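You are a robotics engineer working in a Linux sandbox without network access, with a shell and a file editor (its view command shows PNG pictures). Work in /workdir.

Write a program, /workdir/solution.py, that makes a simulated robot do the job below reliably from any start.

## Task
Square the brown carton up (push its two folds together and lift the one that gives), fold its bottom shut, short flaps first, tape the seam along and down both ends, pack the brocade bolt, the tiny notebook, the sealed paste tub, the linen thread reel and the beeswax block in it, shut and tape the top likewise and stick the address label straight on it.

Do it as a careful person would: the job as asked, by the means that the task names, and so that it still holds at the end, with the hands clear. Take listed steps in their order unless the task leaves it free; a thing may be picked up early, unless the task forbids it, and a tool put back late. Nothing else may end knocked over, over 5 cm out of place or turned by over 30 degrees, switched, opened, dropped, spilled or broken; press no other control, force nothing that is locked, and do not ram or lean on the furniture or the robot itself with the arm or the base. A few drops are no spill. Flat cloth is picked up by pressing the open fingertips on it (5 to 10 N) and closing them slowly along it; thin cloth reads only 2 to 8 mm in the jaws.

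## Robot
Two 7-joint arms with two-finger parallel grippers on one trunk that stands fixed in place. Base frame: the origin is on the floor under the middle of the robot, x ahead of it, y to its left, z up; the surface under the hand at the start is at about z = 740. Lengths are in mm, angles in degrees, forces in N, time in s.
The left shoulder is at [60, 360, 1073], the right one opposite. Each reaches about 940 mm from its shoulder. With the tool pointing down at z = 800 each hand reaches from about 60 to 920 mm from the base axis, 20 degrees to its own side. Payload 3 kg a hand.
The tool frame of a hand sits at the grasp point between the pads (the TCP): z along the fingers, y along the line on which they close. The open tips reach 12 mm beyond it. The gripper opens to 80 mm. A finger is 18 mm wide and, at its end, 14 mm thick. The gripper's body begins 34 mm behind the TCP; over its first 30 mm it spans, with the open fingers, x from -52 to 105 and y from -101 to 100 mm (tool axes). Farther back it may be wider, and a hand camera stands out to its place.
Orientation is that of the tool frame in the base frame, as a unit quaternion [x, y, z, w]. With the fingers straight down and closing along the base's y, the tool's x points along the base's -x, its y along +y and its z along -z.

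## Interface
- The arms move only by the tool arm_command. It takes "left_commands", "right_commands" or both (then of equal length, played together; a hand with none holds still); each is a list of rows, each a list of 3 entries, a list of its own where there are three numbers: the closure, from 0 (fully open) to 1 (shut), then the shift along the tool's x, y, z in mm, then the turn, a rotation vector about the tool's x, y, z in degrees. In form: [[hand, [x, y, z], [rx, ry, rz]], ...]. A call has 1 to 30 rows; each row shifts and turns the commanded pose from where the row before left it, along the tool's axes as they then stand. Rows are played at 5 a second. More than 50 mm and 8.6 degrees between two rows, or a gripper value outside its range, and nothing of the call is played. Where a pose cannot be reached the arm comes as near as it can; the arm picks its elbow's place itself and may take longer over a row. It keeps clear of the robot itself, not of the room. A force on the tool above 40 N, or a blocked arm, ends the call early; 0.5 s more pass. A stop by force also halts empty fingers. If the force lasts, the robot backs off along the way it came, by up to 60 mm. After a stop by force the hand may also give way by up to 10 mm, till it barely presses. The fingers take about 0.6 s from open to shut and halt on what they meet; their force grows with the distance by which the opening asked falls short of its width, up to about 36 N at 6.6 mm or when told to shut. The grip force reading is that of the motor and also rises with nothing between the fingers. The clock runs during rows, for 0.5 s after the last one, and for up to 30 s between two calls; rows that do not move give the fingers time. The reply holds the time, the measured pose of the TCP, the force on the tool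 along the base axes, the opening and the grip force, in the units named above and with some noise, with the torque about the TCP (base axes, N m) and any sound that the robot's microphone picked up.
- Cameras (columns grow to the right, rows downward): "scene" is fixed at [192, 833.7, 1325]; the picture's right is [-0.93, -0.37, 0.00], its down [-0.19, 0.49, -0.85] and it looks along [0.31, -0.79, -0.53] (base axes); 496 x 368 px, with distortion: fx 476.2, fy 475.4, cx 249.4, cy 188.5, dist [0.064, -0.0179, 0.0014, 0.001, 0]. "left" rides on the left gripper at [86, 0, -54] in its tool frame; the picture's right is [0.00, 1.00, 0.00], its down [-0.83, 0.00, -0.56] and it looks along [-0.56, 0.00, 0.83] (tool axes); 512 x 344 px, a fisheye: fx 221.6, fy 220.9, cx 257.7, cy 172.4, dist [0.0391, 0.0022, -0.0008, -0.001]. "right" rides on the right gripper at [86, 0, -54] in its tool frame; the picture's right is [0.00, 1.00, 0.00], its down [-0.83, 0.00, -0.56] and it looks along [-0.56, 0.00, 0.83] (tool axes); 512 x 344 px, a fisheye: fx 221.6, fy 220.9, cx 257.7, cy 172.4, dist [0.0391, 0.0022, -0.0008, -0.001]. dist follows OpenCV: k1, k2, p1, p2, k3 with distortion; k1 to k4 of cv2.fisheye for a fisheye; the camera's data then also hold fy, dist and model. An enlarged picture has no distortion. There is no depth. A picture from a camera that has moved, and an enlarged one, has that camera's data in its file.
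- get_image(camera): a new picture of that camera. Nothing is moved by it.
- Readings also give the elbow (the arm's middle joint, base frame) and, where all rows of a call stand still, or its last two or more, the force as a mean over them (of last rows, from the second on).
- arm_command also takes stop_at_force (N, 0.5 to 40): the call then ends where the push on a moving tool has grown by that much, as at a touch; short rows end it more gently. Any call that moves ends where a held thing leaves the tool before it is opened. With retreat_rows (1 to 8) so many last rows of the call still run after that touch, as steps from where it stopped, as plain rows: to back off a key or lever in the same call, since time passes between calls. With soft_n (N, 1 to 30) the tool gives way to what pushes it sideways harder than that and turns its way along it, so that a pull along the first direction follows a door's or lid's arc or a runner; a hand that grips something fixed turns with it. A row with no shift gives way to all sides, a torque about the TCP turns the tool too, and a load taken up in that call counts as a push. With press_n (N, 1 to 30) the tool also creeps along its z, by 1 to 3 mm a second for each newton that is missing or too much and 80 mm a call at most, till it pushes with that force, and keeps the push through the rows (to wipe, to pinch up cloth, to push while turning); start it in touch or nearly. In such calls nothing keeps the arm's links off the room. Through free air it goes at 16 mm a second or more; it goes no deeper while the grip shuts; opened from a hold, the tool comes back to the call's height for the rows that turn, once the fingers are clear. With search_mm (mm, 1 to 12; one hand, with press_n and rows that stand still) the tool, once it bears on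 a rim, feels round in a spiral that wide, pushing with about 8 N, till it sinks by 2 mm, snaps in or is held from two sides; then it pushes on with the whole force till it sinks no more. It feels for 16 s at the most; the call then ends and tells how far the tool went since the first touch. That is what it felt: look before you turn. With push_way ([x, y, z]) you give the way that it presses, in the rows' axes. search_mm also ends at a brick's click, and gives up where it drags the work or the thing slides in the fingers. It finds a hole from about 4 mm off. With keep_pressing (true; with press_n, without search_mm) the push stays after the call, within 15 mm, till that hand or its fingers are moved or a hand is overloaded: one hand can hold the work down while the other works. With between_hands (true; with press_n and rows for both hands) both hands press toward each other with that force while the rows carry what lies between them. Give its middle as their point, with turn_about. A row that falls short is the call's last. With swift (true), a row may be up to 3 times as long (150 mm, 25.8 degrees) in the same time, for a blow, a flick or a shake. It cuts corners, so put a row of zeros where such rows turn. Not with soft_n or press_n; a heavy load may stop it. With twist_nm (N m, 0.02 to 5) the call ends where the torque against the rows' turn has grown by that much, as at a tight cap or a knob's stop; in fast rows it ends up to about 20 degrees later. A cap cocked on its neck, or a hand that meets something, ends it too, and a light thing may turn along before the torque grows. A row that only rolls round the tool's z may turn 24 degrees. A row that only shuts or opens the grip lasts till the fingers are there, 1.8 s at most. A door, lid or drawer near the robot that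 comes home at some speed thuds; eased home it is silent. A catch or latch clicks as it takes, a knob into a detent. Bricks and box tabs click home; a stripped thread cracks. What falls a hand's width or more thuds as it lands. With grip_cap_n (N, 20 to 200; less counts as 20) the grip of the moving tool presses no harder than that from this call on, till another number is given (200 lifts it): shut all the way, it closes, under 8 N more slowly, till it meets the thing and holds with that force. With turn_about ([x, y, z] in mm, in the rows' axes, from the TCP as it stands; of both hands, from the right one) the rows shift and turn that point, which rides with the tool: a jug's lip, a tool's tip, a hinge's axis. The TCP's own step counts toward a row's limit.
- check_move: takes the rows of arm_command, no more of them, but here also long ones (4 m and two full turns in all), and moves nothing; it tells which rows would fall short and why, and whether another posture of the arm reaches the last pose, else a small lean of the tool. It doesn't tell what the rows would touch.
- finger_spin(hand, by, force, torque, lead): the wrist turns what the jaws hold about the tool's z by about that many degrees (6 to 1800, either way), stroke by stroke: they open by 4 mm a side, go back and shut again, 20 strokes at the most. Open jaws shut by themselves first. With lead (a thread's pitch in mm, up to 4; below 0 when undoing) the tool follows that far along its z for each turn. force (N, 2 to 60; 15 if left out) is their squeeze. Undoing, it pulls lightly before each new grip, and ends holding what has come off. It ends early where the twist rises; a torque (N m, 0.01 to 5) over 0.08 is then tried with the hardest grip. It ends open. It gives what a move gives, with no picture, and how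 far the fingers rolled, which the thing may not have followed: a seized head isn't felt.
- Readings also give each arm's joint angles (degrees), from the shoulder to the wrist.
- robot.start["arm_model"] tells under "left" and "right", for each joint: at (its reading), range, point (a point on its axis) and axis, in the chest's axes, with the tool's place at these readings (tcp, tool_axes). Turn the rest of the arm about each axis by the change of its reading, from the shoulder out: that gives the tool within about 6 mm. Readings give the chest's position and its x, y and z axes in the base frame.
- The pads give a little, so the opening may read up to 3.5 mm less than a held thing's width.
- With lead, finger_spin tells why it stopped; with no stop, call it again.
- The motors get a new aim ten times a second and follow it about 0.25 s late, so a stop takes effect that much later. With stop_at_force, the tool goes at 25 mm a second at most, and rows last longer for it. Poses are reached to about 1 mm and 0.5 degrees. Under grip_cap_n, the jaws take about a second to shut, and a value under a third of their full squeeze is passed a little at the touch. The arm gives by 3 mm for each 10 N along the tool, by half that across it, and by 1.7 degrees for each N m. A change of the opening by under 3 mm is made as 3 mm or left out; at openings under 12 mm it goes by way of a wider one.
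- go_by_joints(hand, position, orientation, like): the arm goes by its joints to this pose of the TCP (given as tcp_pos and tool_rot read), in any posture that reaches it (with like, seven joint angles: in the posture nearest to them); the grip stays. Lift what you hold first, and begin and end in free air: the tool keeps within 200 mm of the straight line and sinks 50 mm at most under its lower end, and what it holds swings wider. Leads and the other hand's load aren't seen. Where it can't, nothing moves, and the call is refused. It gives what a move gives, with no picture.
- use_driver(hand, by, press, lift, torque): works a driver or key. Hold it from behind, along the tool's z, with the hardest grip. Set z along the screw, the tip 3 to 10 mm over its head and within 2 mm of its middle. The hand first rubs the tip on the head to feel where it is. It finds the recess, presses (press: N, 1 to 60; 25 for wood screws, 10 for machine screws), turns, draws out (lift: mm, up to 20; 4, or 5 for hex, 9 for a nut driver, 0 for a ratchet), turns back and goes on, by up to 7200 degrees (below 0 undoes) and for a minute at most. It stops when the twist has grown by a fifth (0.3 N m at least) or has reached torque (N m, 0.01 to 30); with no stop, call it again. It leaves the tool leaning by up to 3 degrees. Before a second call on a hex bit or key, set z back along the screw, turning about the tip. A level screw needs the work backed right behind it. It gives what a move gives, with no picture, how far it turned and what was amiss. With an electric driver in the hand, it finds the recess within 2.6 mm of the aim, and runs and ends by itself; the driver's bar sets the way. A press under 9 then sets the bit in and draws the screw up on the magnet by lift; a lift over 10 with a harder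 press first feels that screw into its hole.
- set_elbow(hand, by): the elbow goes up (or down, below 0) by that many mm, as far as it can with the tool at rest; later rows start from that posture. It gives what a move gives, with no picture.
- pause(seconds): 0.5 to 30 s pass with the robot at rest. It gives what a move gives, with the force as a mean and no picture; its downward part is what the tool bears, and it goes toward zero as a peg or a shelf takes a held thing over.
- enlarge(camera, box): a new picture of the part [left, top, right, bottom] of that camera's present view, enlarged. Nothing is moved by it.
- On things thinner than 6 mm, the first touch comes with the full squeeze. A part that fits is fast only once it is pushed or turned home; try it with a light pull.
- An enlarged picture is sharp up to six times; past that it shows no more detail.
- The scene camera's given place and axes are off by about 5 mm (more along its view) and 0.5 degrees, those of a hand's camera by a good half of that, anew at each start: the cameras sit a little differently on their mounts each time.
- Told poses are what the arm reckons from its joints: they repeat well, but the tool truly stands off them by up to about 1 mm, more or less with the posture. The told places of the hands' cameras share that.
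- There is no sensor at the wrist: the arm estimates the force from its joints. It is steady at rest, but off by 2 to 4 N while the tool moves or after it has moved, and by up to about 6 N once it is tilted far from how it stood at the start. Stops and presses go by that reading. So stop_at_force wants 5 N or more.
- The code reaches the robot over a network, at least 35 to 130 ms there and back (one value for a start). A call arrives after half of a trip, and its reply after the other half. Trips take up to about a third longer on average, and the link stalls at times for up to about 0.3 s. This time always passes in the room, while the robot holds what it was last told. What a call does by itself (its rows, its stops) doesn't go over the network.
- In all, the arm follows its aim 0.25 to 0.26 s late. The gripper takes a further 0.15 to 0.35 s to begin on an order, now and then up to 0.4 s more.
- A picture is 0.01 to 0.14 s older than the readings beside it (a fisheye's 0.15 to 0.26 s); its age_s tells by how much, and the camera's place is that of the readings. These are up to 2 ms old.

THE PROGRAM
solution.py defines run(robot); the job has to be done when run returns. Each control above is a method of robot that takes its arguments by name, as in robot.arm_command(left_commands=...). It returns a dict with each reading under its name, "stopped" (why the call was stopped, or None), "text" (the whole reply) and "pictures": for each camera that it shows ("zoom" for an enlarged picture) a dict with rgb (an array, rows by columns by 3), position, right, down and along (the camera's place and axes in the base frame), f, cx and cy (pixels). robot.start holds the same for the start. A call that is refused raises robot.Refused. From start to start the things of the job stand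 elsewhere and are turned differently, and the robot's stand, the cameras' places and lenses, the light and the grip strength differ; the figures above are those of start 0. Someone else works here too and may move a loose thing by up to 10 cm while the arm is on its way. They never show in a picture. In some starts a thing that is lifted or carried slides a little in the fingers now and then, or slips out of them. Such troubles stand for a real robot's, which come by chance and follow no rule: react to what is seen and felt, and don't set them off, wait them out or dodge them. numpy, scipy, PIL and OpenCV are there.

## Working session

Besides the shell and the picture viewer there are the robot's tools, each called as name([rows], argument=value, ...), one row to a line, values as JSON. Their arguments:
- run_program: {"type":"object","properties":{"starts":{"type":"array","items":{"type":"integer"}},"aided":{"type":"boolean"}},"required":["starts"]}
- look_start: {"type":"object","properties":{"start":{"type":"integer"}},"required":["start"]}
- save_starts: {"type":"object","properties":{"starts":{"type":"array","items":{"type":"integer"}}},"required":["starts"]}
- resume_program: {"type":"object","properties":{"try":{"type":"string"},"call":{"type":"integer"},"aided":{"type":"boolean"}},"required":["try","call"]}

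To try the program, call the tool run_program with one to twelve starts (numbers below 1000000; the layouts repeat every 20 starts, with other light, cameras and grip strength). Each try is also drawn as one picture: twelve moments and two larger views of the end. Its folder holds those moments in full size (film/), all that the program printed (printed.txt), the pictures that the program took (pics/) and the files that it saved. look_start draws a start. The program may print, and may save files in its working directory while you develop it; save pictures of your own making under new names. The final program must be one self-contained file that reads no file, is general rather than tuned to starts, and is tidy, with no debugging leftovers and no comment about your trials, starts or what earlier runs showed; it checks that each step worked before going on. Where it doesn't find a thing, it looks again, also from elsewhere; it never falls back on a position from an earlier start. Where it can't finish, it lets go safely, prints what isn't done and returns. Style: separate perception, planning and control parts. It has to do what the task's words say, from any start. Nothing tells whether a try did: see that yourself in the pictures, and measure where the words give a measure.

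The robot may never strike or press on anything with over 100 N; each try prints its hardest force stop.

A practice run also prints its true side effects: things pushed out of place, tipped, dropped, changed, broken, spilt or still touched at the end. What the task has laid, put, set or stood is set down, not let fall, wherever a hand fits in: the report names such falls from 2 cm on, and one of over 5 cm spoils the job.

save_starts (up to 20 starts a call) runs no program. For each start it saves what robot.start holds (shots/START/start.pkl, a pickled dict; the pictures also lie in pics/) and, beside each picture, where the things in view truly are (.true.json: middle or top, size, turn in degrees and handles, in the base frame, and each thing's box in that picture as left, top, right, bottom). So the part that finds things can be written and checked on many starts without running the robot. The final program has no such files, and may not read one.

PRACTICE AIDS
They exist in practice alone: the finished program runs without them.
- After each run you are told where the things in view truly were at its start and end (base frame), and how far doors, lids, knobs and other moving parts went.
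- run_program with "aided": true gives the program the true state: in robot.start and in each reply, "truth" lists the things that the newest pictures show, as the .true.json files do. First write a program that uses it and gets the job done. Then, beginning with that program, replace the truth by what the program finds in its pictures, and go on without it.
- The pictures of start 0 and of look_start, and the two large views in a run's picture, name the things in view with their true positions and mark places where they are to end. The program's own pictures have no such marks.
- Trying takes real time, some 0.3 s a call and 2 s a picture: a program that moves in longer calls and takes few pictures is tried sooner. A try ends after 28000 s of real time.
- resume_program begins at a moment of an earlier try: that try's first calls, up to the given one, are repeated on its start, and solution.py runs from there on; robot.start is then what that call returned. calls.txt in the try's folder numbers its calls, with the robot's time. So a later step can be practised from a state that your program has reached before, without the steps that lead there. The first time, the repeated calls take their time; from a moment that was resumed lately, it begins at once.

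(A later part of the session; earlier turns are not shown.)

```bash
cd /workdir; cat src/h_job.py
```

```text
# =============================================================================
# Control: the steps of the job
# =============================================================================

TRIES = 4
CARRY_Z = 1010.0


class Job:
    """Each step begins with a look, acts, and raises Trouble unless it sees or feels that it worked."""

    def __init__(self, robot):
        self.arms = Arms(robot)
        self.eyes = Eyes(self.arms)
        self.room = self.site = self.label = None
        self.goods, self.packed = {}, []    # where each good was last seen, and the names of those in the carton
        self.guesses, self.seen = [], None  # what the carton may be like now, and what it was seen to be
        self.gun = None                     # where the gun belongs
        self.gun_grip = None                # the right hand in the gun's frame, once it has been taken from there
        self.strip_laid = False             # whether a strip of tape has been laid that is still to be looked at
        self.label_laid = None              # where the label lies on the carton, till it is pressed down all over
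        self.taken_from = None              # where the left hand took the good that it carries

    def steps(self):
        return [("find the things", self.survey),
                ("square the carton up", self.square),
                ("stand it bottom up", self.stand_up),
                ("turn it lengthwise", self.turn_onto_site),
                ("fold its bottom shut", self.fold),
                ("tape its bottom", self.tape),
                ("tip it onto its end", partial(self.turn_over, TIP_OVER, BOTTOM_UP, ON_END)),
                ("set it upright", partial(self.turn_over, SET_UPRIGHT, ON_END, UPRIGHT)),
                ("spread its top flaps", self.spread),
                *[(f"pack the {stow.good.name}", partial(self.pack, stow)) for stow in STOWAGES],
                ("fold its top shut", self.fold),
                ("tape its top", self.tape),
                ("stick the label on", self.stick_label)]

    def attempt(self, name, step):
        """Try a step a few times. Gives the last try's trouble, or None once it has worked."""
        for _ in range(TRIES):
            try:
                return step()
            except Trouble as trouble:
                print(f"Trouble while trying to {name}: {trouble}")
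                last = trouble
                self.withdraw()
        return last

    def withdraw(self):
        """Put back what is carried, let go, and bring both hands back the way their fingers point, and up."""
        arms = self.arms
        for hand in ("right", "left"):
            try:
                if hand == "right" and self.holds_gun():
                    arms.move(speed=15, exact=False, right=arms.aim[hand] @ pose((35, 0, 0)))
                    self.return_gun()
                if hand == "left" and self.taken_from is not None and arms.opening(hand) > 15:
                    self.put_back()
                if arms.opening(hand) > arms.asked[hand] + 1:
                    arms.jaws(hand, min(OPEN, arms.opening(hand) + 10), 3)
                back = arms.aim[hand] @ pose((0, 0, -35))
                up = within_reach(hand, raised(back, max(0, SAFE_Z - back[2, 3])))
                arms.move(speed=25, rest=1, exact=False, **{hand: [back, up]})
            except Trouble as trouble:
                print(f"Trouble while withdrawing the {hand} hand: {trouble}")
        self.taken_from = None

    # Keeping track of the carton.

    def expect(self, *guesses):
        """Say what the carton may be like once the hands have been at it, the intended state first."""
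        self.guesses, self.seen = list(guesses), None

    def sight_carton(self, views):
        """The carton as these views show it, or None."""
        carton, found = follow_carton(views, self.guesses, self.eyes.hands())
        self.seen = carton if found.support > 0.47 and found.count > 40 else None
        if self.seen:
            self.guesses = [carton]
        return self.seen

    def watch(self, *where):
        """Both hands' views of the carton, from opposite sides."""
        self.arms.go_look(**{hand: watching(side, self.guesses[0].middle, *where) for hand, side in HANDS.items()})
        views = self.eyes.look(*HANDS)
        self.sight_carton(views)
        self.arms.untwist(*HANDS)
        return views

    def carton(self):
        """The carton as it is now, looked at from several sides if need be."""
        for bearing in (55, 90, 125):
            if not self.seen:
                self.watch(bearing)
        require(self.seen, "the carton is not to be seen in a known state")
        return self.seen

    # The steps.

    def survey(self):
        arms, eyes = self.arms, self.eyes
        shots = []
        for x in (400, 520, 300):
            arms.go_look(opening=OPEN, **{hand: survey_pose(side, x) for hand, side in HANDS.items()})
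            shots += [eyes.shoot(hand) for hand in HANDS]
            views = eyes.views(shots)
            flat, board, gun = find_flat_carton(views), find_goods_board(views), find_gun(views)
            if not any(thing is None for thing in (flat, board, gun)):
                break
        else:
            raise Trouble("the carton, the goods' board or the tape gun is not to be seen")
        middle = Carton(LYING, flat.values).middle
        aside = {"left": viewing_goods(board), "right": viewing_gun(gun)}
        near = {}
        for hand, other in (("left", "right"), ("right", "left")):
            for view in trimming_poses(HANDS[hand], middle):
                arms.go_look(height=980, **{hand: view, other: aside[other]})
                shots.append(eyes.shoot(hand))
            near[other] = eyes.shoot(other)
        eyes.trims = {}
        eyes.trims, flat = trim_cameras(eyes.views(shots), [hand for hand, _ in shots], flat.values)
        require(flat.support > 0.6, "the views of the flat carton do not agree")
        views = eyes.views(shots + list(near.values()))
        goods_view, gun_view = eyes.views([near["left"], near["right"]])
        self.room = Room(find_table(views), find_goods_board(views), find_gun([gun_view]))
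        require(not any(thing is None for thing in vars(self.room).values()), "the table's layout is not clear")
        self.gun, self.label = self.room.gun, self.room.gun @ LABEL_ON_GUN
        self.goods = find_goods([goods_view], self.room.goods_board)
        self.site = choose_site(self.room, self.goods)
        self.seen = Carton(LYING, vec(*flat.values, 0, 0, 0, 0))
        self.guesses = [self.seen]

    def hover(self, hands):
        """Bring the shut hands to hands(site) over the flat carton, looking till it stays put. Gives its frame."""
        for _ in range(TRIES):
            flat = self.carton().site
            self.arms.travel(height=950, opening=0, **hands(flat))
            carton = self.sight_carton(self.eyes.look(*HANDS)) or self.carton()
            if gap(flat, carton.site)[0] < 15:
                return carton.site
        raise Trouble("the carton does not stay put")

    def slide_clear(self):
        """Slide the flat carton, if need be, to where the hands have room beside its folds."""
        if choose_flat(self.room, self.carton().site) is None:
            return
        start = self.hover(lambda flat: both(on_flat_carton, (flat, 130)))
        end = choose_flat(self.room, start)
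        if end is not None:
            self.expect(self.seen.moved(end), self.seen)
            self.arms.move(**both(on_flat_carton, (start, 8)))
            self.arms.press(**both(on_flat_carton, (start, -3.5)))
            self.arms.move(speed=12, turn=3, rest=1, **both(on_flat_carton, (end, -3.5)))
            self.arms.move(rest=1, **both(on_flat_carton, (end, 130)))
            self.sight_carton(self.eyes.look(*HANDS))

    def square(self):
        arms = self.arms
        if self.carton().shear < 7:
            for _ in range(TRIES):
                self.slide_clear()
                flat = self.hover(lambda at: {"left": on_low_fold(at, -15, 130),
                                              "right": on_lifting_fold(at, 2, -15, 130)})
                if choose_flat(self.room, flat) is None:
                    break
            carton, angle = self.seen, PARTED
            self.expect(carton.bent([SHEAR], angle, 2, 60))
            self.part_walls(flat)
        else:
            carton, flat, angle = self.seen, self.seen.site, self.seen.shear
            arms.travel(opening={"left": 0, "right": OPEN}, left=raised(off_rising_wall(flat, angle, -8), 150),
                        right=over_lifting_fold(flat, angle, -8, 150))
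        self.expect(carton.bent([SHEAR], 83, 2, 110))
        self.raise_wall(flat, angle)
        require(self.carton().shear > 65, "the carton fell flat again")

    def part_walls(self, flat):
        """Push the two folds together and lift the one that gives, till the walls stay apart."""
        arms = self.arms
        arms.move(left=[on_low_fold(flat, -8, 4), on_low_fold(flat, -3)], rest=1,
                  right=[on_lifting_fold(flat, 2, -8, 5), on_lifting_fold(flat, 2, -3)])
        steps = ((2, 2.5), (5.5, 2.5), (5.5, 11), (11, 11), (16, 7), (20, 5), (26, 4), (32, 4), (38, 4))
        arms.move(speed=8, left=[on_low_fold(flat, push) for _, push in steps],
                  right=[on_lifting_fold(flat, *step) for step in steps])
        arms.move(left=on_low_fold(flat, 0),
                  right=[on_lifting_fold(flat, *step) for step in ((28, 2), (18, 0), (12, -8))])

    def raise_wall(self, flat, angle):
        """Carry the lifted fold up and well past square, and hold it there: the card springs back."""
        arms = self.arms

        def backing(at):
            return off_rising_wall(drawn_aside(flat, angle, at), at)

        def holding(at):
            return over_lifting_fold(drawn_aside(flat, angle, at), at, 2, np.interp(at, (65, 90), (0, -2)))

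        arms.move(opening={"right": OPEN}, left=off_rising_wall(flat, angle, -8),
                  right=over_lifting_fold(flat, angle, -8, 70))
        arms.move(speed=15, left=backing(angle), right=over_lifting_fold(flat, angle, -8, -1))
        angles = [angle, *np.arange(5 * (angle // 5) + 10, 101, 5)]
        arms.move(speed=5, left=[backing(at) for at in angles], right=[holding(at) for at in angles])
        away = pose(flat[:3, 0] * -25 + (0, 0, 25)) @ arms.aim["left"]
        arms.move(left=[away, put(flat, (-330, 0, 250), down(180))])
        arms.move(right=[holding(at) for at in range(105, 131, 5)], rest=30)
        arms.move(speed=25, right=[holding(at) for at in range(125, 89, -5)]
                  + [pose(flat[:3, 0] * out + (0, 0, up)) @ holding(90) for out, up in ((30, 8), (60, 60))])

    def carry(self, roll, way):
        """Squeeze the carton between the hands, take it along the way and let it go."""
        arms, first, last = self.arms, way[0], way[-1]

        def hands(*steps):
            return both(roll.hand, *[(roll.carton(*at), push, rise) for at, push, rise in steps])

        arms.travel(opening=30, rest=0, **both(roll.beside, (first[0],)))
        arms.move(rest=1, **hands((first, -50, 100), (first, -28, 0)))
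        arms.move(speed=10, rest=2, **hands((first, 4, 0)))
        arms.move(speed=30, turn=7, **hands(*[(at, 4, 0) for at in way[1:-1]]))
        arms.move(speed=20, rest=1, **hands((last, 4, 0)))
        away = hands((last, -15, 0), (last, -50, 20), (last, -70, 130))
        arms.move(**{hand: away[hand] + [roll.beside(side, last[0])] for hand, side in HANDS.items()})

    def stand_up(self):
        carton = self.carton()
        if carton.stance == LYING:
            stand = choose_stand(self.room, self.site)
            self.expect(carton.moved(stand, BOTTOM_UP).bent([SHEAR], carton.shear, 60, 100),
                        carton.bent([SHEAR], carton.shear, 40, 110))
            grip_height = STAND_UP.heights[0] + STAND_UP.grip[1]
            start = carton.site @ pose((grip_height * cosd(carton.shear) / sind(carton.shear), 0, 0))
            self.carry(STAND_UP, STAND_UP.way(start, stand))
        require(self.carton().stance == BOTTOM_UP, "the carton does not stand")

    def off_site(self, carton):
        distance, angle = gap(carton.site, self.site)
        return distance > 18 or angle > 6

    def turn_onto_site(self):
        """Take the carton by a standing flap, and turn it so that its seam runs away from the robot."""
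        arms = self.arms
        carton = self.carton()
        if self.off_site(carton):
            start = carton.site
            arms.travel(opening={"right": 40}, right=[on_standing_flap(start, 60), on_standing_flap(start, 0)])
            self.expect(carton.moved(self.site).bent([SHEAR], carton.shear, 60, 100), carton)
            require(arms.jaws("right", 0) > 0.8, "the fingers missed the flap")
            arms.move(turn=7, rest=1, right=[on_standing_flap(blend(start, self.site, share), 12)
                                             for share in np.linspace(0, 1, 7)] + [on_standing_flap(self.site, 0)])
            arms.jaws("right", 30)
            arms.move(right=on_standing_flap(self.site, 60))
        require(not self.off_site(self.carton()), "the carton is not on its site")

    def slide_onto_site(self):
        """Slide the standing carton back between both hands, if it has been moved off its site."""
        carton = self.carton()
        if self.off_site(carton):
            roll, share = (TIP_OVER, 0) if carton.stance == BOTTOM_UP else (SET_UPRIGHT, 1)
            self.expect(carton.moved(self.site), carton)
            self.carry(roll, [(crosswise(blend(carton.site, self.site, part)), share, 0) for part in (0, 0.7, 1)])

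    def fold(self):
        if self.carton().flaps(LONG_FLAPS).max() < 15:
            self.fold_short_flaps()
        self.crease_long_flaps()

    def fold_short_flaps(self):
        """Bend both short flaps in, far past level, so that they stay down."""
        arms = self.arms
        carton = self.carton()
        hands = partial(both, lambda side, x, height: at_short_flap(side, carton.site, carton.stance, x, height))
        wide = 142 - 60 * sind(min(0, carton.flaps(SHORT_FLAPS).min()))
        self.expect(carton.bent(SHORT_FLAPS, 90, -10, 110).bent([SHEAR], 90, 80, 100))
        arms.travel(opening=0, rest=0, **hands((wide, 105), (wide, 52)))
        arms.move(opening=OPEN, rest=4, **hands((142, 52)))
        arms.move(speed=12, **hands((135, 48), (119, 35), (119, -36), (137, -36)))
        arms.call("pause", seconds=5)
        arms.move(**hands((119, -20), (119, 110)))
        require(self.carton().flaps(SHORT_FLAPS).min() > 65, "a short flap stands up again")

    def crease_long_flaps(self):
        """Bend both long flaps in at once, raising them first if they are spread. They spring half way back."""
        arms = self.arms
        carton = self.carton()
        hands = partial(both, lambda side, *step: creasing(side, carton.site, carton.stance, *step))
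< truncated lines 287-389 >
... = self.lift_gun(gun, grip)
        self.arms.move(turn=6, exact=False, right=swinging_gun(lifted, self.gun, grip))
        self.return_gun()

    def check_gun(self):
        """See how the gun sits in the fingers, and allow for it if it has slid."""
        hand = self.arms.pose("right")
        gun = follow_handle(self.eyes.look("right"), hand @ inverse(self.gun_grip))
        require(gun is not None and 20 < self.arms.opening("right") < 25, "the gun is not in the fingers as it should be")
        x, _, z = (inverse(gun) @ hand)[:3, 3]
        grip = pose((x, HANDLE_GRIP[1], z), ry(to_rotvec((inverse(gun) @ hand)[:3, :3] @ down(180).T)[1]) @ down(180))
        if max(gap(grip, self.gun_grip)) > 2.5:
            self.gun_grip = grip
        require(max(gap(grip, GUN_GRIP)) < 16, "the gun has slid far in the fingers")

    def return_gun(self):
        arms, rest = self.arms, off_feeder(self.gun, self.room.gun)
        here, (lowest, *way) = arms.aim["right"], raising_gun(rest, self.gun_grip)
        arms.move(exact=False, right=within_reach("right", raised(here, max(0, 1100 - here[2, 3]))))
        arms.move(right=[way[-1], raised(way[-2], 20)])
        arms.move(speed=25, turn=6, right=[raised(hand, 2) for hand in way[-2::-1] + [lowest]])
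        arms.move(right=raised(rest @ self.gun_grip, 0.5), options={"stop_at_force": 15})
        self.gun_grip = None
        arms.jaws("right", 44, 2)
        self.shift_gun(rest, self.gun)
        arms.move(right=raised(arms.aim["right"], 120))

    def lay_tape(self, carton):
        """One strip: up the far end, along the seam and down the near end, where the blade cuts it.

        On the end walls the gun gives way in the jaws, the more the weaker they grip. So the hand is
        wrung against it, farther and farther, which keeps the roller pressed on.
        """
        arms, site, middle = self.arms, carton.site, carton.stance
        grip_force = arms.reading["right_grasp_force"]
        far_pitch = choose_far_pitch(self.room, site, middle, grip_force)
        far_wring = np.interp(grip_force, (23, 33), (np.interp(far_pitch, (FAR_PITCH, 41), (14, 9)), 5))
        near_wring = np.interp(grip_force, (23, 33), (9, 5))

        def gun(*steps):
            return [taping(site, middle, *step) @ self.gun_grip for step in steps]

        def on_end(end, pitch, *steps):
            return [taping(site, middle, end * AT_WALL, height, pitch, carton.shear - 90) @ self.gun_grip
                    @ turned(rz(end * angle)) for height, angle in steps]

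        def check(where):
            require(20 < arms.opening("right") < 32, f"the gun has shifted in the fingers {where}")

        beside, behind = gun((130, 100, 20, 0, -200), (*BEHIND_CARTON[0], far_pitch))
        arms.move(rest=1, right=[within_reach("right", blend(arms.aim["right"], beside, 0.45)), beside, behind])
        arms.settle("right")
        self.check_gun()
        arms.move(rest=1, right=gun(*[(*step, far_pitch) for step in BEHIND_CARTON]))
        arms.settle("right")
        arms.move(speed=8, turn=2, right=on_end(1, far_pitch, (-TAIL - 6, 2), (-TAIL, 4), (-6, far_wring)))
        arms.move(speed=8, turn=5, rest=1, right=on_end(1, far_pitch, (3, 2)) + gun((116, 20, far_pitch), (106, 20, 0)))
        free = arms.force("right")[2]
        for height in (9, 6, 3, 0):
            arms.move(speed=7, rest=1, right=gun((105, height, 0)))
            if arms.force("right")[2] > free + 7:
                break
        arms.move(speed=8, rest=1, right=gun((80, height, 0)))
        check("at the far end")
        arms.move(left=[raised(arms.aim["left"], 68), pose(site[:3, 1] * 60) @ beside_seam(site, middle, 70),
                        beside_seam(site, middle, 10)])
        arms.press(left=beside_seam(site, middle, -9))
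        arms.move(speed=15, rest=1, right=gun((50, height + 1, -12), (-110, height + 1, -12)))
        check("along the seam")
        arms.move(speed=10, turn=7, rest=1, right=gun((-116, height + 10, -20), (-124, height + 10, NEAR_PITCH),
                                                      (-134, 8, NEAR_PITCH), (-133, -6, NEAR_PITCH)))
        arms.move(speed=8, turn=2, right=on_end(-1, NEAR_PITCH, (-17, 4), (-TAIL - 2, near_wring)))
        check("at the near end")
        arms.heard()
        for pitch in CUT_PITCHES:
            arms.move(speed=6, rest=1, right=on_end(-1, pitch, (-TAIL - 2, near_wring)))
            if "snap" in arms.heard():
                break
        self.strip_laid = True
        arms.move(speed=8, right=gun((-140, -TAIL - 2, pitch)))
        arms.move(right=gun((-145, 50, -20), (0, 100, 0, 0, -250)))

    def tape(self):
        if self.holds_gun():
            self.return_gun()
        elif self.gun_grip is not None:
            self.fetch_gun()
        if not self.strip_laid:
            self.slide_onto_site()
            carton = self.carton()
            self.expect(carton.bent(LONG_FLAPS, SHUT, 0, 90))
            carton = self.hold_shut(carton)
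            self.gun = self.reach_for_gun()
            self.lift_gun(self.gun, GUN_GRIP)
            self.lay_tape(carton)
            self.arms.move(left=pose((0, 30, 100)) @ self.arms.aim["left"])
            self.return_gun()
        self.strip_laid = False
        carton = Carton(self.guesses[0].stance, self.guesses[0].values)
        self.expect(carton.bent(LONG_FLAPS, SHUT))
        views = self.watch(25, carton.stance + LID + 200)
        seam, tails = tape_cover(views, self.seen) if self.seen else (0, 0)
        if seam < 0.7:
            self.expect(carton.bent(LONG_FLAPS, SHUT, 0, 90))
            raise Trouble("the tape does not hold the flaps down")
        if seam < 1 or tails < 1:
            raise Blemish("the tape has a gap or a short end")

    def turn_over(self, roll, before, after):
        carton = self.carton()
        if carton.stance == before:
            rolled = carton.moved(self.site, after)
            if after == UPRIGHT:
                rolled = rolled.bent([SHEAR], 180 - carton.shear).bent(LONG_FLAPS + SHORT_FLAPS, 0, -30, 30)
            self.expect(rolled, carton)
            self.carry(roll, roll.way(crosswise(carton.site), crosswise(self.site)))
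        require(self.carton().stance == after, "the carton did not roll over")

    def spread(self):
        """Bend the long top flaps out and down, so that they stay out of the hand's way."""
        arms = self.arms
        carton = self.carton()
        hands = partial(both, lambda side, *step: spreading(side, carton.site, *step))
        inward = max(0, carton.flaps(LONG_FLAPS).max()) + 12
        self.expect(carton.bent(LONG_FLAPS, -90, -120, 20))
        arms.travel(opening=0, rest=0, **hands((-inward, 56, 70), (-inward,)))
        arms.move(speed=13, **hands(*[(angle,) for angle in range(0, 151, 10)]))
        arms.call("pause", seconds=4)
        arms.move(speed=25, **hands((120,), (90,), (90, 56, 120)))
        require(self.carton().flaps(LONG_FLAPS).max() < -70, "a long flap stands up again")

    def look_for_goods(self, place, distance=340, reach=260):
        """Look around a place for the goods that are still to be packed, upright or toppled."""
        self.arms.go_look(height=CARRY_Z, left=viewing_goods(place, distance))
        wanted = [good for good in GOODS + TOPPLED if good.name not in self.packed]
        self.goods = find_goods(self.eyes.look("left"), place, wanted, reach)

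    def lying(self, name):
        """The way that this good was last seen to lie, or None."""
        return next((good for good in self.goods if good.name == name), None)

    def look_on_flap(self, name, site):
        """Look whether a good has come to lie on the spread flap that it was carried over."""
        flap = site @ SPREAD_FLAP
        self.look_for_goods(flap, 280, 130)
        self.goods = {good: frame for good, frame in self.goods.items() if good.name == name
                      and oblong(HALF_LENGTH, FLAP / 2 + 5)(*apply(inverse(flap), frame[:3, 3])[:2]) < 0}
        return self.lying(name)

    def search_for(self, name, site):
        board = self.room.goods_board
        for share, distance in ((0, 340), (0.3, 340), (0, 400), (-0.2, 300)):
            if not self.lying(name):
                self.look_for_goods(level(*blend(board, site, share)[:2, 3], BOARD_Z, 0), distance)
                self.goods = {good: frame for good, frame in self.goods.items()
                              if OPEN_CARTON(*apply(inverse(site), frame[:3, 3])[:2]) > 0}
        good = self.lying(name) or self.look_on_flap(name, site)
        require(good, f"the {name} is not to be seen")
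        return good

    def reach_for(self, stow, site):
        """Bring the left hand close over a good, looking till it stays put. Gives its stowage and the grip."""
        arms = self.arms
        for _ in range(TRIES):
            good = self.search_for(stow.good.name, site)
            stowage = stow.lying_as(good)
            grip = choose_grip(stowage, self.goods, site)
            frame = self.goods.pop(good)
            arms.travel(height=CARRY_Z, opening=min(OPEN, grip.width + 26), left=raised(grip.hand, 35))
            found = follow_good(self.eyes.look("left"), good, frame, self.room.goods_board, self.goods.values())
            if found is not None and norm(found[:2, 3] - frame[:2, 3]) < 12:
                return stowage, choose_grip(stowage, {**self.goods, good: found}, site, grip.hand)
        raise Trouble(f"the {stow.good.name} does not stay put")

    def put_back(self):
        """Set the good in the left hand down where it was taken from."""
        self.arms.travel(height=CARRY_Z, rest=0, left=raised(self.taken_from, 25))
        self.arms.move(left=self.taken_from, options={"stop_at_force": 10})

    def pack(self, stow):
        arms, name, site = self.arms, stow.good.name, self.carton().site
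        stow, grip = self.reach_for(stow, site)
        if grip.opening < arms.asked["left"] - 3:
            arms.jaws("left", grip.opening, 2)
        require(arms.move(left=[raised(grip.hand, 30), grip.hand], options={"stop_at_force": 10}),
                "the fingers met something on their way down")
        require(abs(arms.jaws("left", 0, grip_cap_n=20) - grip.width + 1) < 5, "the fingers missed it")
        self.taken_from = grip.hand
        try:
            self.lower_into_carton(stow, grip, site)
        except Trouble:
            x, y, _ = apply(inverse(site), arms.reading["left_tcp_pos"])
            if arms.jaws("left", 0) > grip.width - 8 or oblong(HALF_LENGTH, HALF_WIDTH)(x, y) > 0:
                raise
            require(not self.look_on_flap(name, site), "it slipped out of the fingers onto a flap")
            print(f"The {name} slipped out of the fingers into the carton.")
        self.taken_from = None
        self.packed.append(name)
        arms.jaws("left", grip.width + 7, 3)
        arms.move(rest=1, left=raised(arms.aim["left"], max(0, CARRY_Z - arms.aim["left"][2, 3])))

    def lower_into_carton(self, stow, grip, site):
        arms = self.arms
        arms.travel(height=CARRY_Z, left=raised(site @ grip.release, 150))
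        self.expect(*self.guesses)
        site = (self.sight_carton(self.eyes.look("right")) or self.carton()).site
        for release in (site @ grip.release, site @ over_other_pile(grip.release)):
            arms.travel(height=release[2, 3] + 150, rest=0, left=raised(release, stow.highest + 25 - release[2, 3]))
            arms.move(left=release, options={"stop_at_force": 10})
            require(arms.opening("left") > grip.width - 8, "it slipped out of the fingers")
            if arms.pose("left")[2, 3] < stow.highest:
                return
        raise Trouble("it meets something on its way into the carton")

    def take_label(self):
        """Pinch the label's corner and peel it off its feeder. Gives the frame where it lay."""
        arms = self.arms
        arms.go_look(opening={"left": 0, "right": 30}, right=viewing_gun(self.label @ inverse(LABEL_ON_GUN)))
        label = find_label(self.eyes.look("right"), self.label)
        require(label is not None, "the label is not to be seen")
        arms.travel(height=960, rest=0, right=[on_label(label, 27, 50, 50), on_label(label, 27, 0, 30)])
        arms.move(speed=10, rest=1, right=on_label(label, 27))
        arms.jaws("right", 0)
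        peel = ((27, 0, 4), (24, 0, 10), (24, 2, 20), (22, 5, 32), (18, 5, 50), (10, 0, 90))
        arms.move(speed=6, right=[on_label(label @ pose((0, y, 0)), slope, height) for slope, y, height in peel])
        return label

    def lay_label(self):
        """Hold the label just over its place, press its free end down with the left hand and let go."""
        arms, carton = self.arms, self.carton()
        place, label = carton.site @ LABEL_ON_LID, self.take_label()
        self.expect(carton)
        arms.move(rest=4, opening={"left": 0}, left=viewing_label(place),
                  right=[on_label(label, 5, 170), on_label(place, 5, 90, 0, 15), on_label(place, 5, 45, 0, 15)])
        corner = arms.pose("right") @ inverse(arms.aim["right"]) @ held_corner(place, 5, 45, 15)
        slip = follow_held_label(self.eyes.look("left"), corner, self.eyes.hands())
        arms.settle("right")
        aim = place if slip is None else allowing_for(place, *slip)
        arms.move(speed=6, turn=4, rest=2,
                  right=[on_label(aim, 5, 45, 0, 15), on_label(aim, 5, 22, 0, 15), on_label(aim, 5, 18)])
        arms.move(left=[pressing_label(place, 25, 17, height) for height in (60, 20)])
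        arms.press(2, left=pressing_label(place, 25, 17, -3))
        self.label_laid = place
        arms.move(opening=14, rest=3, right=on_label(aim, 5, 22))
        arms.move(speed=6, right=on_label(aim @ pose((0, -40, 0)), 5, 22))
        arms.move(right=on_label(aim @ pose((0, -150, 0)), 5, 80))

    def stick_label(self):
        arms = self.arms
        if self.label_laid is None:
            self.lay_label()
        for x, y in ((-30, 17), (-30, -22), (30, -22)):
            arms.move(speed=25, left=[raised(arms.aim["left"], 18), pressing_label(self.label_laid, x, y, 12)])
            arms.press(left=pressing_label(self.label_laid, x, y, -3))
        self.label_laid = None
        place = self.carton().site @ LABEL_ON_LID
        label = find_label(self.eyes.look(*HANDS), place)
        require(label is not None, "the label is not on the carton")
        require(abs(wrap(yaw_of(label) - yaw_of(place), 0, 180)) < 6, "the label is not straight")


def run(robot):
    job = Job(robot)
    steps, undone = job.steps(), []
    for i, (name, step) in enumerate(steps):
        trouble = job.attempt(name, step)
        if isinstance(trouble, Blemish):
            undone.append(f"{name} in full")
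        elif trouble:
            undone += [name for name, _ in steps[i:]]
            break
    print("Not done: " + ", ".join(undone) + "." if undone else "The carton is packed, taped and labelled.")
```

```bash
cd /workdir; sed -n 283,392p src/h_job.py; tail -60 solution.py
```

```text
        """Bend both long flaps in at once, raising them first if they are spread. They spring half way back."""
        arms = self.arms
        carton = self.carton()
        hands = partial(both, lambda side, *step: creasing(side, carton.site, carton.stance, *step))
        edges = partial(both, lambda side, *step: at_long_flap_edge(side, carton.site, carton.stance, *step))
        outward = min(90, -carton.flaps(LONG_FLAPS).min())
        self.expect(carton.bent(LONG_FLAPS, 50 if outward < 20 else 25, -95, 90))
        if outward < 20:
            arms.travel(opening=OPEN, rest=0, **hands((-max(0, outward), -18)))
        else:
            arms.travel(opening=OPEN, rest=0, **edges((outward, -20)))
            arms.move(speed=12, **edges((outward, -1), *[(angle, 0) for angle in np.linspace(outward, 0, 10)[1:]]))
        arms.move(speed=10, **hands(*[(angle, 0) for angle in range(15, 76, 15)]))
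        arms.press(0, **hands((90, 0), (90, 4)))
        arms.call("pause", seconds=4)
        arms.move(speed=25, **hands((70, 0), (45, -8), (20, -25), (0, -50)))
        require(self.carton().flaps(LONG_FLAPS).min() > 8, "a long flap did not take its fold")

    def hold_shut(self, carton):
        """Press both long flaps down with the left hand, and see where that has left the carton.

        If they stand steeply, the right hand folds one first.
        """
        arms, site, middle = self.arms, carton.site, carton.stance
        shut = astride(site, middle, 90)
        if carton.flaps(LONG_FLAPS).min() > (20 if middle == BOTTOM_UP else 62):
            arms.go_look(right=watching(-1, carton.middle, 110))
            arms.travel(opening=OPEN, rest=0, left=raised(shut, 70))
            arms.move(speed=14, left=raised(shut, 16))
            arms.jaws("left", ASTRIDE_OPENING, 2)
            arms.press(2, left=raised(shut, -8))
        else:
            arc = (15, 30, 45, 60, 78)
            arms.travel(opening={"left": ASTRIDE_OPENING, "right": 0}, rest=0,
                        left=raised(astride(site, middle, 0, -110), 90), right=on_right_flap(site, middle, 0, -25))
            arms.move(speed=11, right=[on_right_flap(site, middle, angle) for angle in arc])
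            arms.press(0, right=on_right_flap(site, middle, 90, 4))
            arms.move(left=astride(site, middle, 0, -25))
            arms.move(speed=11, left=[astride(site, middle, angle) for angle in arc])
            arms.press(2, left=[shut, raised(shut, -8)])
            arms.move(right=[on_right_flap(site, middle, 90, -40), pose((0, -90, 130)) @ arms.aim["right"]])
            arms.go_look(right=watching(-1, carton.middle, 110))
        require(8 < arms.force("left")[2] < 36, "the flaps do not lie as they should under the left hand")
        shut = carton.bent(LONG_FLAPS, SHUT)
        self.expect(shut)
        held = self.sight_carton(self.eyes.look("right")) or shut
        self.expect(held.bent(LONG_FLAPS, SHUT, 0, 90))
        return held

    def holds_gun(self):
        return self.gun_grip is not None and self.arms.asked["right"] == 0 and self.arms.opening("right") > 15

    def look_for_gun(self, near):
        """The gun's frame, looked for around this one first."""
        for view in (viewing_gun(near), survey_pose(-1), survey_pose(-1, 560)):
            self.arms.go_look(opening=44, right=view)
            gun = find_gun(self.eyes.look("right"))
            self.arms.untwist("right")
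            if gun is not None:
                on_board = GUN_BOARD(*apply(inverse(self.room.gun) @ gun, (35, 9, 0))[:2]) < 0
                return gun if on_board else raised(gun, TABLE_Z - BOARD_Z)
        raise Trouble("the tape gun is not to be seen")

    def reach_for_gun(self):
        """Bring the right hand over the gun's handle, looking till it stays put. Gives the gun's frame."""
        gun = self.gun
        for _ in range(TRIES):
            before, gun = gun, self.look_for_gun(gun)
            if gap(before, gun)[0] < 40:
                self.arms.travel(height=900, right=raised(gun @ GUN_GRIP, 45))
                found = follow_handle(self.eyes.look("right"), gun)
                if found is not None and abs(apply(inverse(gun) @ found, HANDLE_GRIP)[1] - HANDLE_GRIP[1]) < 5:
                    return gun
        raise Trouble("the tape gun does not stay put")

    def grip_gun(self, hand):
        require(self.arms.move(right=hand, options={"stop_at_force": 12}), "the fingers met something beside the gun")
        require(20 < self.arms.jaws("right", 0) < 24, "the fingers missed the gun's handle")

    def shift_gun(self, start, end):
        """Move the gun a little way over its board, by the top of its handle."""
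        if gap(start, end)[0] > 3:
            grip = raised(min(GUN_GRIPS, key=lambda option: gap(start @ option, self.arms.aim["right"])[1]), 12)
            self.grip_gun(start @ grip)
            self.arms.move(speed=12, rest=1, right=[raised(gun @ grip, height)
                                                    for gun, height in ((start, 3), (end, 3), (end, 0))])
            self.arms.jaws("right", 44, 2)

    def lift_gun(self, gun, grip):
        """Gives the frame that it was lifted from."""
        clear = off_feeder(gun, self.room.gun)
        self.shift_gun(gun, clear)
        self.grip_gun(clear @ grip)
        self.gun_grip = grip
        self.arms.move(speed=30, turn=6, right=raising_gun(clear, grip))
        return clear

    def fetch_gun(self):
        """Pick the gun up from where it has fallen, and put it back in its place."""
        site, gun = self.carton().site, self.look_for_gun(self.look_for_gun(self.gun))
        if np.all(gap(gun, self.gun) < vec(20, 10)):
            self.gun_grip = None
            return
        grip = choose_gun_grip(self.room, gun, site)
        require(grip is not None, "the tape gun has fallen where the hand cannot get at it")
        self.arms.travel(right=raised(gun @ grip, 45))
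        lifted = self.lift_gun(gun, grip)
        self.arms.move(turn=6, exact=False, right=swinging_gun(lifted, self.gun, grip))
        self.return_gun()

_fg=follow_good
def follow_good(vs,good,frame,*a):
    F=_fg(vs,good,frame,*a); t=SPY.truth.get(good.name)
    if t and t['n']>=vs[0].src[0] and (F is None or norm(F[:3,3]-t['centre'])>5): say('follow',good.name,None if F is None else F[:3,3]-t['centre'])
    return F
_tc=tape_cover
def tape_cover(vs,c):
    r=_tc(vs,c); LOG.append(dict(kind='tape',n=SPY.n,views=[v.src for v in vs],carton=vars(c),got=r))
    if min(r)<1: say('tape cover',r)
    return r
def dump(job):
    st={k:v for k,v in vars(job).items() if k not in('arms','eyes')}
    st['goods']={(g.name,g.size):f for g,f in job.goods.items()}
    def plain(v):
        if isinstance(v,(Carton,Room,Table)): return ('@',type(v).__name__,{k:plain(x) for k,x in vars(v).items()})
        return [plain(x) for x in v] if isinstance(v,list) else v
    return pickle.dumps(dict(job={k:plain(v) for k,v in st.items()},arms={k:v for k,v in vars(job.arms).items() if k not in('robot','reading')},eyes={k:v for k,v in vars(job.eyes).items() if k!='arms'}))
def undump(job,b):
    def full(v):
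        if isinstance(v,tuple) and v and isinstance(v[0],str) and v[0]=='@': return globals()[v[1]](**{k:full(x) for k,x in v[2].items()})
        return [full(x) for x in v] if isinstance(v,list) else v
    d=pickle.loads(b); vars(job).update({k:full(v) for k,v in d['job'].items()}); vars(job.arms).update(d['arms']); vars(job.eyes).update(d['eyes'])
    job.goods={next(g for g in GOODS+TOPPLED if k in(g.name,(g.name,g.size))):f for k,f in job.goods.items()}
    if job.gun is None and job.room: job.gun=job.room.gun
def scene_zoom(job,P,half):
    if not hasattr(SPY.r,'get_image'): return
    c=SPY.__dict__.get('cam') or SPY.__dict__.setdefault('cam',job.arms.call('get_image',camera='scene')['pictures']['scene'])
    u,v=View(dict(c,model=None)).project(P); r=half*c['f']/norm(P-c['position'])
    job.arms.call('enlarge',camera='scene',box=[int(max(0,u-r)),int(max(0,v-r*.75)),int(min(496,u+r)),int(min(368,v+r*.75))])
def save(): pickle.dump(dict(log=LOG,states=STATES),open('log.pkl','wb'))
_withdraw=Job.withdraw
def withdraw(s):
    LOG.append(dict(kind='say',n=SPY.n,text='withdraw')); print('   (call %d)'%SPY.n)
    if EXTRA: s.arms.call('get_image',camera='scene')
    _withdraw(s)
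Job.withdraw=withdraw
def run(robot):
    global SPY
    SPY=Spy(robot,RESUME[0] if RESUME else 0); job=Job(SPY); t0=time.time(); first=0; marks=[]
    if RESUME: first=RESUME[1]; undump(job,zlib.decompress(base64.b85decode(RESUME[2])))
    try:
        if 'experiment' in globals(): experiment(job); return
        for i,(name,step) in list(enumerate(job.steps()))[first:ONLY]:
            STATES[i]=(SPY.n,dump(job)); LOG.append(dict(kind='say',n=SPY.n,text='STEP %d %s'%(i,name)))
            tr=job.attempt(name,step); ok=tr is None or isinstance(tr,Blemish)
            if EXTRA and ('tape' in name or 'label' in name or 'reel' in name): scene_zoom(job,job.guesses[0].middle,190)
            save()
            if not ok: print('FAILED step',i,name); break
        else: STATES[i+1]=(SPY.n,dump(job)); print('all steps done')
    except Exception: print(traceback.format_exc()[-700:])
    finally: save(); print('clock %.0f real %.0f'%(job.arms.reading['clock'],time.time()-t0))
AIMS={'left': [[0.017126172861690703, 0.9997500592924005, -0.01437056533172296, 512.5544704094582], [0.7658529774288122, -0.022356630892015665, -0.642626950896538, 54.67689911867198], [-0.6427876096865393, 3.9359389436709925e-17, -0.766044443118978, 924.4776218046065], [0.0, 0.0, 0.0, 1.0]], 'right': [[1.5235281811844692e-16, 0.9997500592924005, 0.022356630892015613, 538.1421937934949], [-2.7068670736710456e-18, -0.022356630892015616, 0.9997500592924004, -254.791556261277], [0.9999999999999999, -1.645205054859378e-16, 2.0974080973858076e-19, 1191.5], [0.0, 0.0, 0.0, 1.0]]}
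ASKED={'left': 47, 'right': 0}

def experiment(job):
    arms=job.arms; SPY.n=111
    for h in HANDS: arms.set_aim(h,np.array(AIMS[h])); arms.bearing[h]=wrap(arms.bearing[h],HANDS[h]*WRIST_MIDDLE)
    arms.asked.update(ASKED)
    job.gun_grip=GUN_GRIP; job.strip_laid=True; job.expect(job.seen.bent(LONG_FLAPS,SHUT,0,90))
    job.withdraw(); print(job.attempt('tape',job.tape))
```

resume_program(try="065_start204", call=111, aided=true)

```text
start 204: the program ran to its end; ended at 383 s after 41 calls; force stops 0; side effects: none; picture: runs/072_start204/film.png
truly, at the start (base frame, mm): brown carton middle [466.0, -34.0, 742.0], turned -89.0 degrees; brocade bolt middle [571.0, 342.0, 758.0], turned -56.0 degrees; brown carton inside top [421.0, -35.0, 818.0], turned -89.0 degrees; tiny notebook middle [660.0, 286.0, 755.0], turned -62.0 degrees; sealed paste tub middle [571.0, 230.0, 765.0], turned -58.0 degrees; linen thread reel middle [485.0, 170.0, 765.0], turned -58.0 degrees; beeswax block middle [455.0, 264.0, 756.0], turned -50.0 degrees; address label middle [542.0, -523.0, 821.0], turned -89.0 degrees; goods board middle [540.0, 270.0, 743.0], turned -58.0 degrees; red tape gun middle [550.0, -369.0, 775.0], turned 1.0 degrees; brown carton back top flap middle [557.0, -183.0, 751.0], turned to 0.0 degrees (shut 90.0, open 0.0); brown carton right top flap middle [554.0, -218.0, 744.0], turned to -0.0 degrees (shut 90.0, open 0.0); carton leaflet middle [860.0, -90.0, 873.0], turned -89.0 degrees; brown carton back wall middle [469.0, -184.0, 751.0], turned to 178.0 degrees (shut 90.0, open 0.0); brown carton right wall middle [469.0, -220.0, 744.0], turned to 2.0 degrees (shut 90.0, open 0.0); brown carton front top flap middle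 [555.0, -33.0, 742.0], turned to 0.0 degrees (shut 90.0, open 0.0)
truly, at the end (base frame, mm): brown carton middle [511.0, -81.0, 866.0], turned -1.0 degrees; brocade bolt middle [575.0, 359.0, 758.0], turned -61.0 degrees; brown carton inside top [512.0, -4.0, 911.0], turned -1.0 degrees; tiny notebook middle [658.0, 295.0, 755.0], turned -67.0 degrees; sealed paste tub middle [565.0, 247.0, 765.0], turned -63.0 degrees; linen thread reel middle [473.0, 195.0, 765.0], turned -63.0 degrees; beeswax block middle [452.0, 291.0, 756.0], turned -55.0 degrees; address label middle [542.0, -523.0, 821.0], turned -89.0 degrees; brown carton front bottom flap middle [512.0, -42.0, 917.0], turned to 90.3 degrees (shut 90.0, open 0.0); brown carton right bottom flap middle [589.0, -3.0, 909.0], turned to 95.7 degrees (shut 90.0, open 0.0); brown carton left bottom flap middle [441.0, -5.0, 912.0], turned to 91.3 degrees (shut 90.0, open 0.0); brown carton back bottom flap middle [519.0, 35.0, 917.0], turned to 90.4 degrees (shut 90.0, open 0.0); brown carton right wall middle [627.0, -5.0, 866.0], turned to 87.4 degrees (shut 90.0, open 0.0); brown carton left wall middle [403.0, -3.0, 866.0], turned to 87.4 degrees (shut 90.0, open 0.0); brown carton front top flap middle [511.0, -80.0, 778.0], turned to 0.9 degrees (shut 90.0, open 0.0); brown carton back wall middle [519.0, 73.0, 866.0], turned to 92.6 degrees (shut 90.0, open 0.0)
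truly, parts that move: brown carton back top flap turns from 90 (shut) to 0 (open) degrees: 0 at the start, 0 to 1 on the way, 0.9 at the end; brown carton right top flap turns from 90 (shut) to 0 (open) degrees: -0 at the start, -0 to -0 on the way, -0 at the end; brown carton back wall turns from 90 (shut) to 0 (open) degrees: 178 at the start, 92.6 to 178 on the way, 92.6 at the end; brown carton right wall turns from 90 (shut) to 0 (open) degrees: 2 at the start, 2 to 87.4 on the way, 87.4 at the end; brown carton front top flap turns from 90 (shut) to 0 (open) degrees: 0 at the start, 0 to 0.9 on the way, 0.9 at the end; brown carton back bottom flap turns from 90 (shut) to 0 (open) degrees: 90.5 at the start, 90.4 to 90.5 on the way, 90.4 at the end; brown carton front bottom flap turns from 90 (shut) to 0 (open) degrees: 90.3 at the start, 90.3 to 90.3 on the way, 90.3 at the end; brown carton left wall turns from 90 (shut) to 0 (open) degrees: 87.4 at the start, 87.4 to 87.4 on the way, 87.4 at the end
   (call 111)
  #117 carton off [  0   1   0   0 -17   8 -17  10] 0.72
  #122 red tape gun off [-1  2  6  0]
Trouble while trying to tape: the tape gun has fallen where the hand cannot get at it
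   (call 122)
  #128 red tape gun off [-5 -6  6 -2]
  #131 red tape gun off [-2  2  6  0]
Trouble while trying to tape: the tape gun has fallen where the hand cannot get at it
   (call 131)
  #137 red tape gun off [-4 -6  6 -2]
  #140 red tape gun off [-2  2  6  0]
Trouble while trying to tape: the tape gun has fallen where the hand cannot get at it
   (call 140)
  #146 red tape gun off [-4 -6  6 -2]
  #149 red tape gun off [-1  2  6  0]
Trouble while trying to tape: the tape gun has fallen where the hand cannot get at it
   (call 149)
the tape gun has fallen where the hand cannot get at it
clock 383 real 100
```

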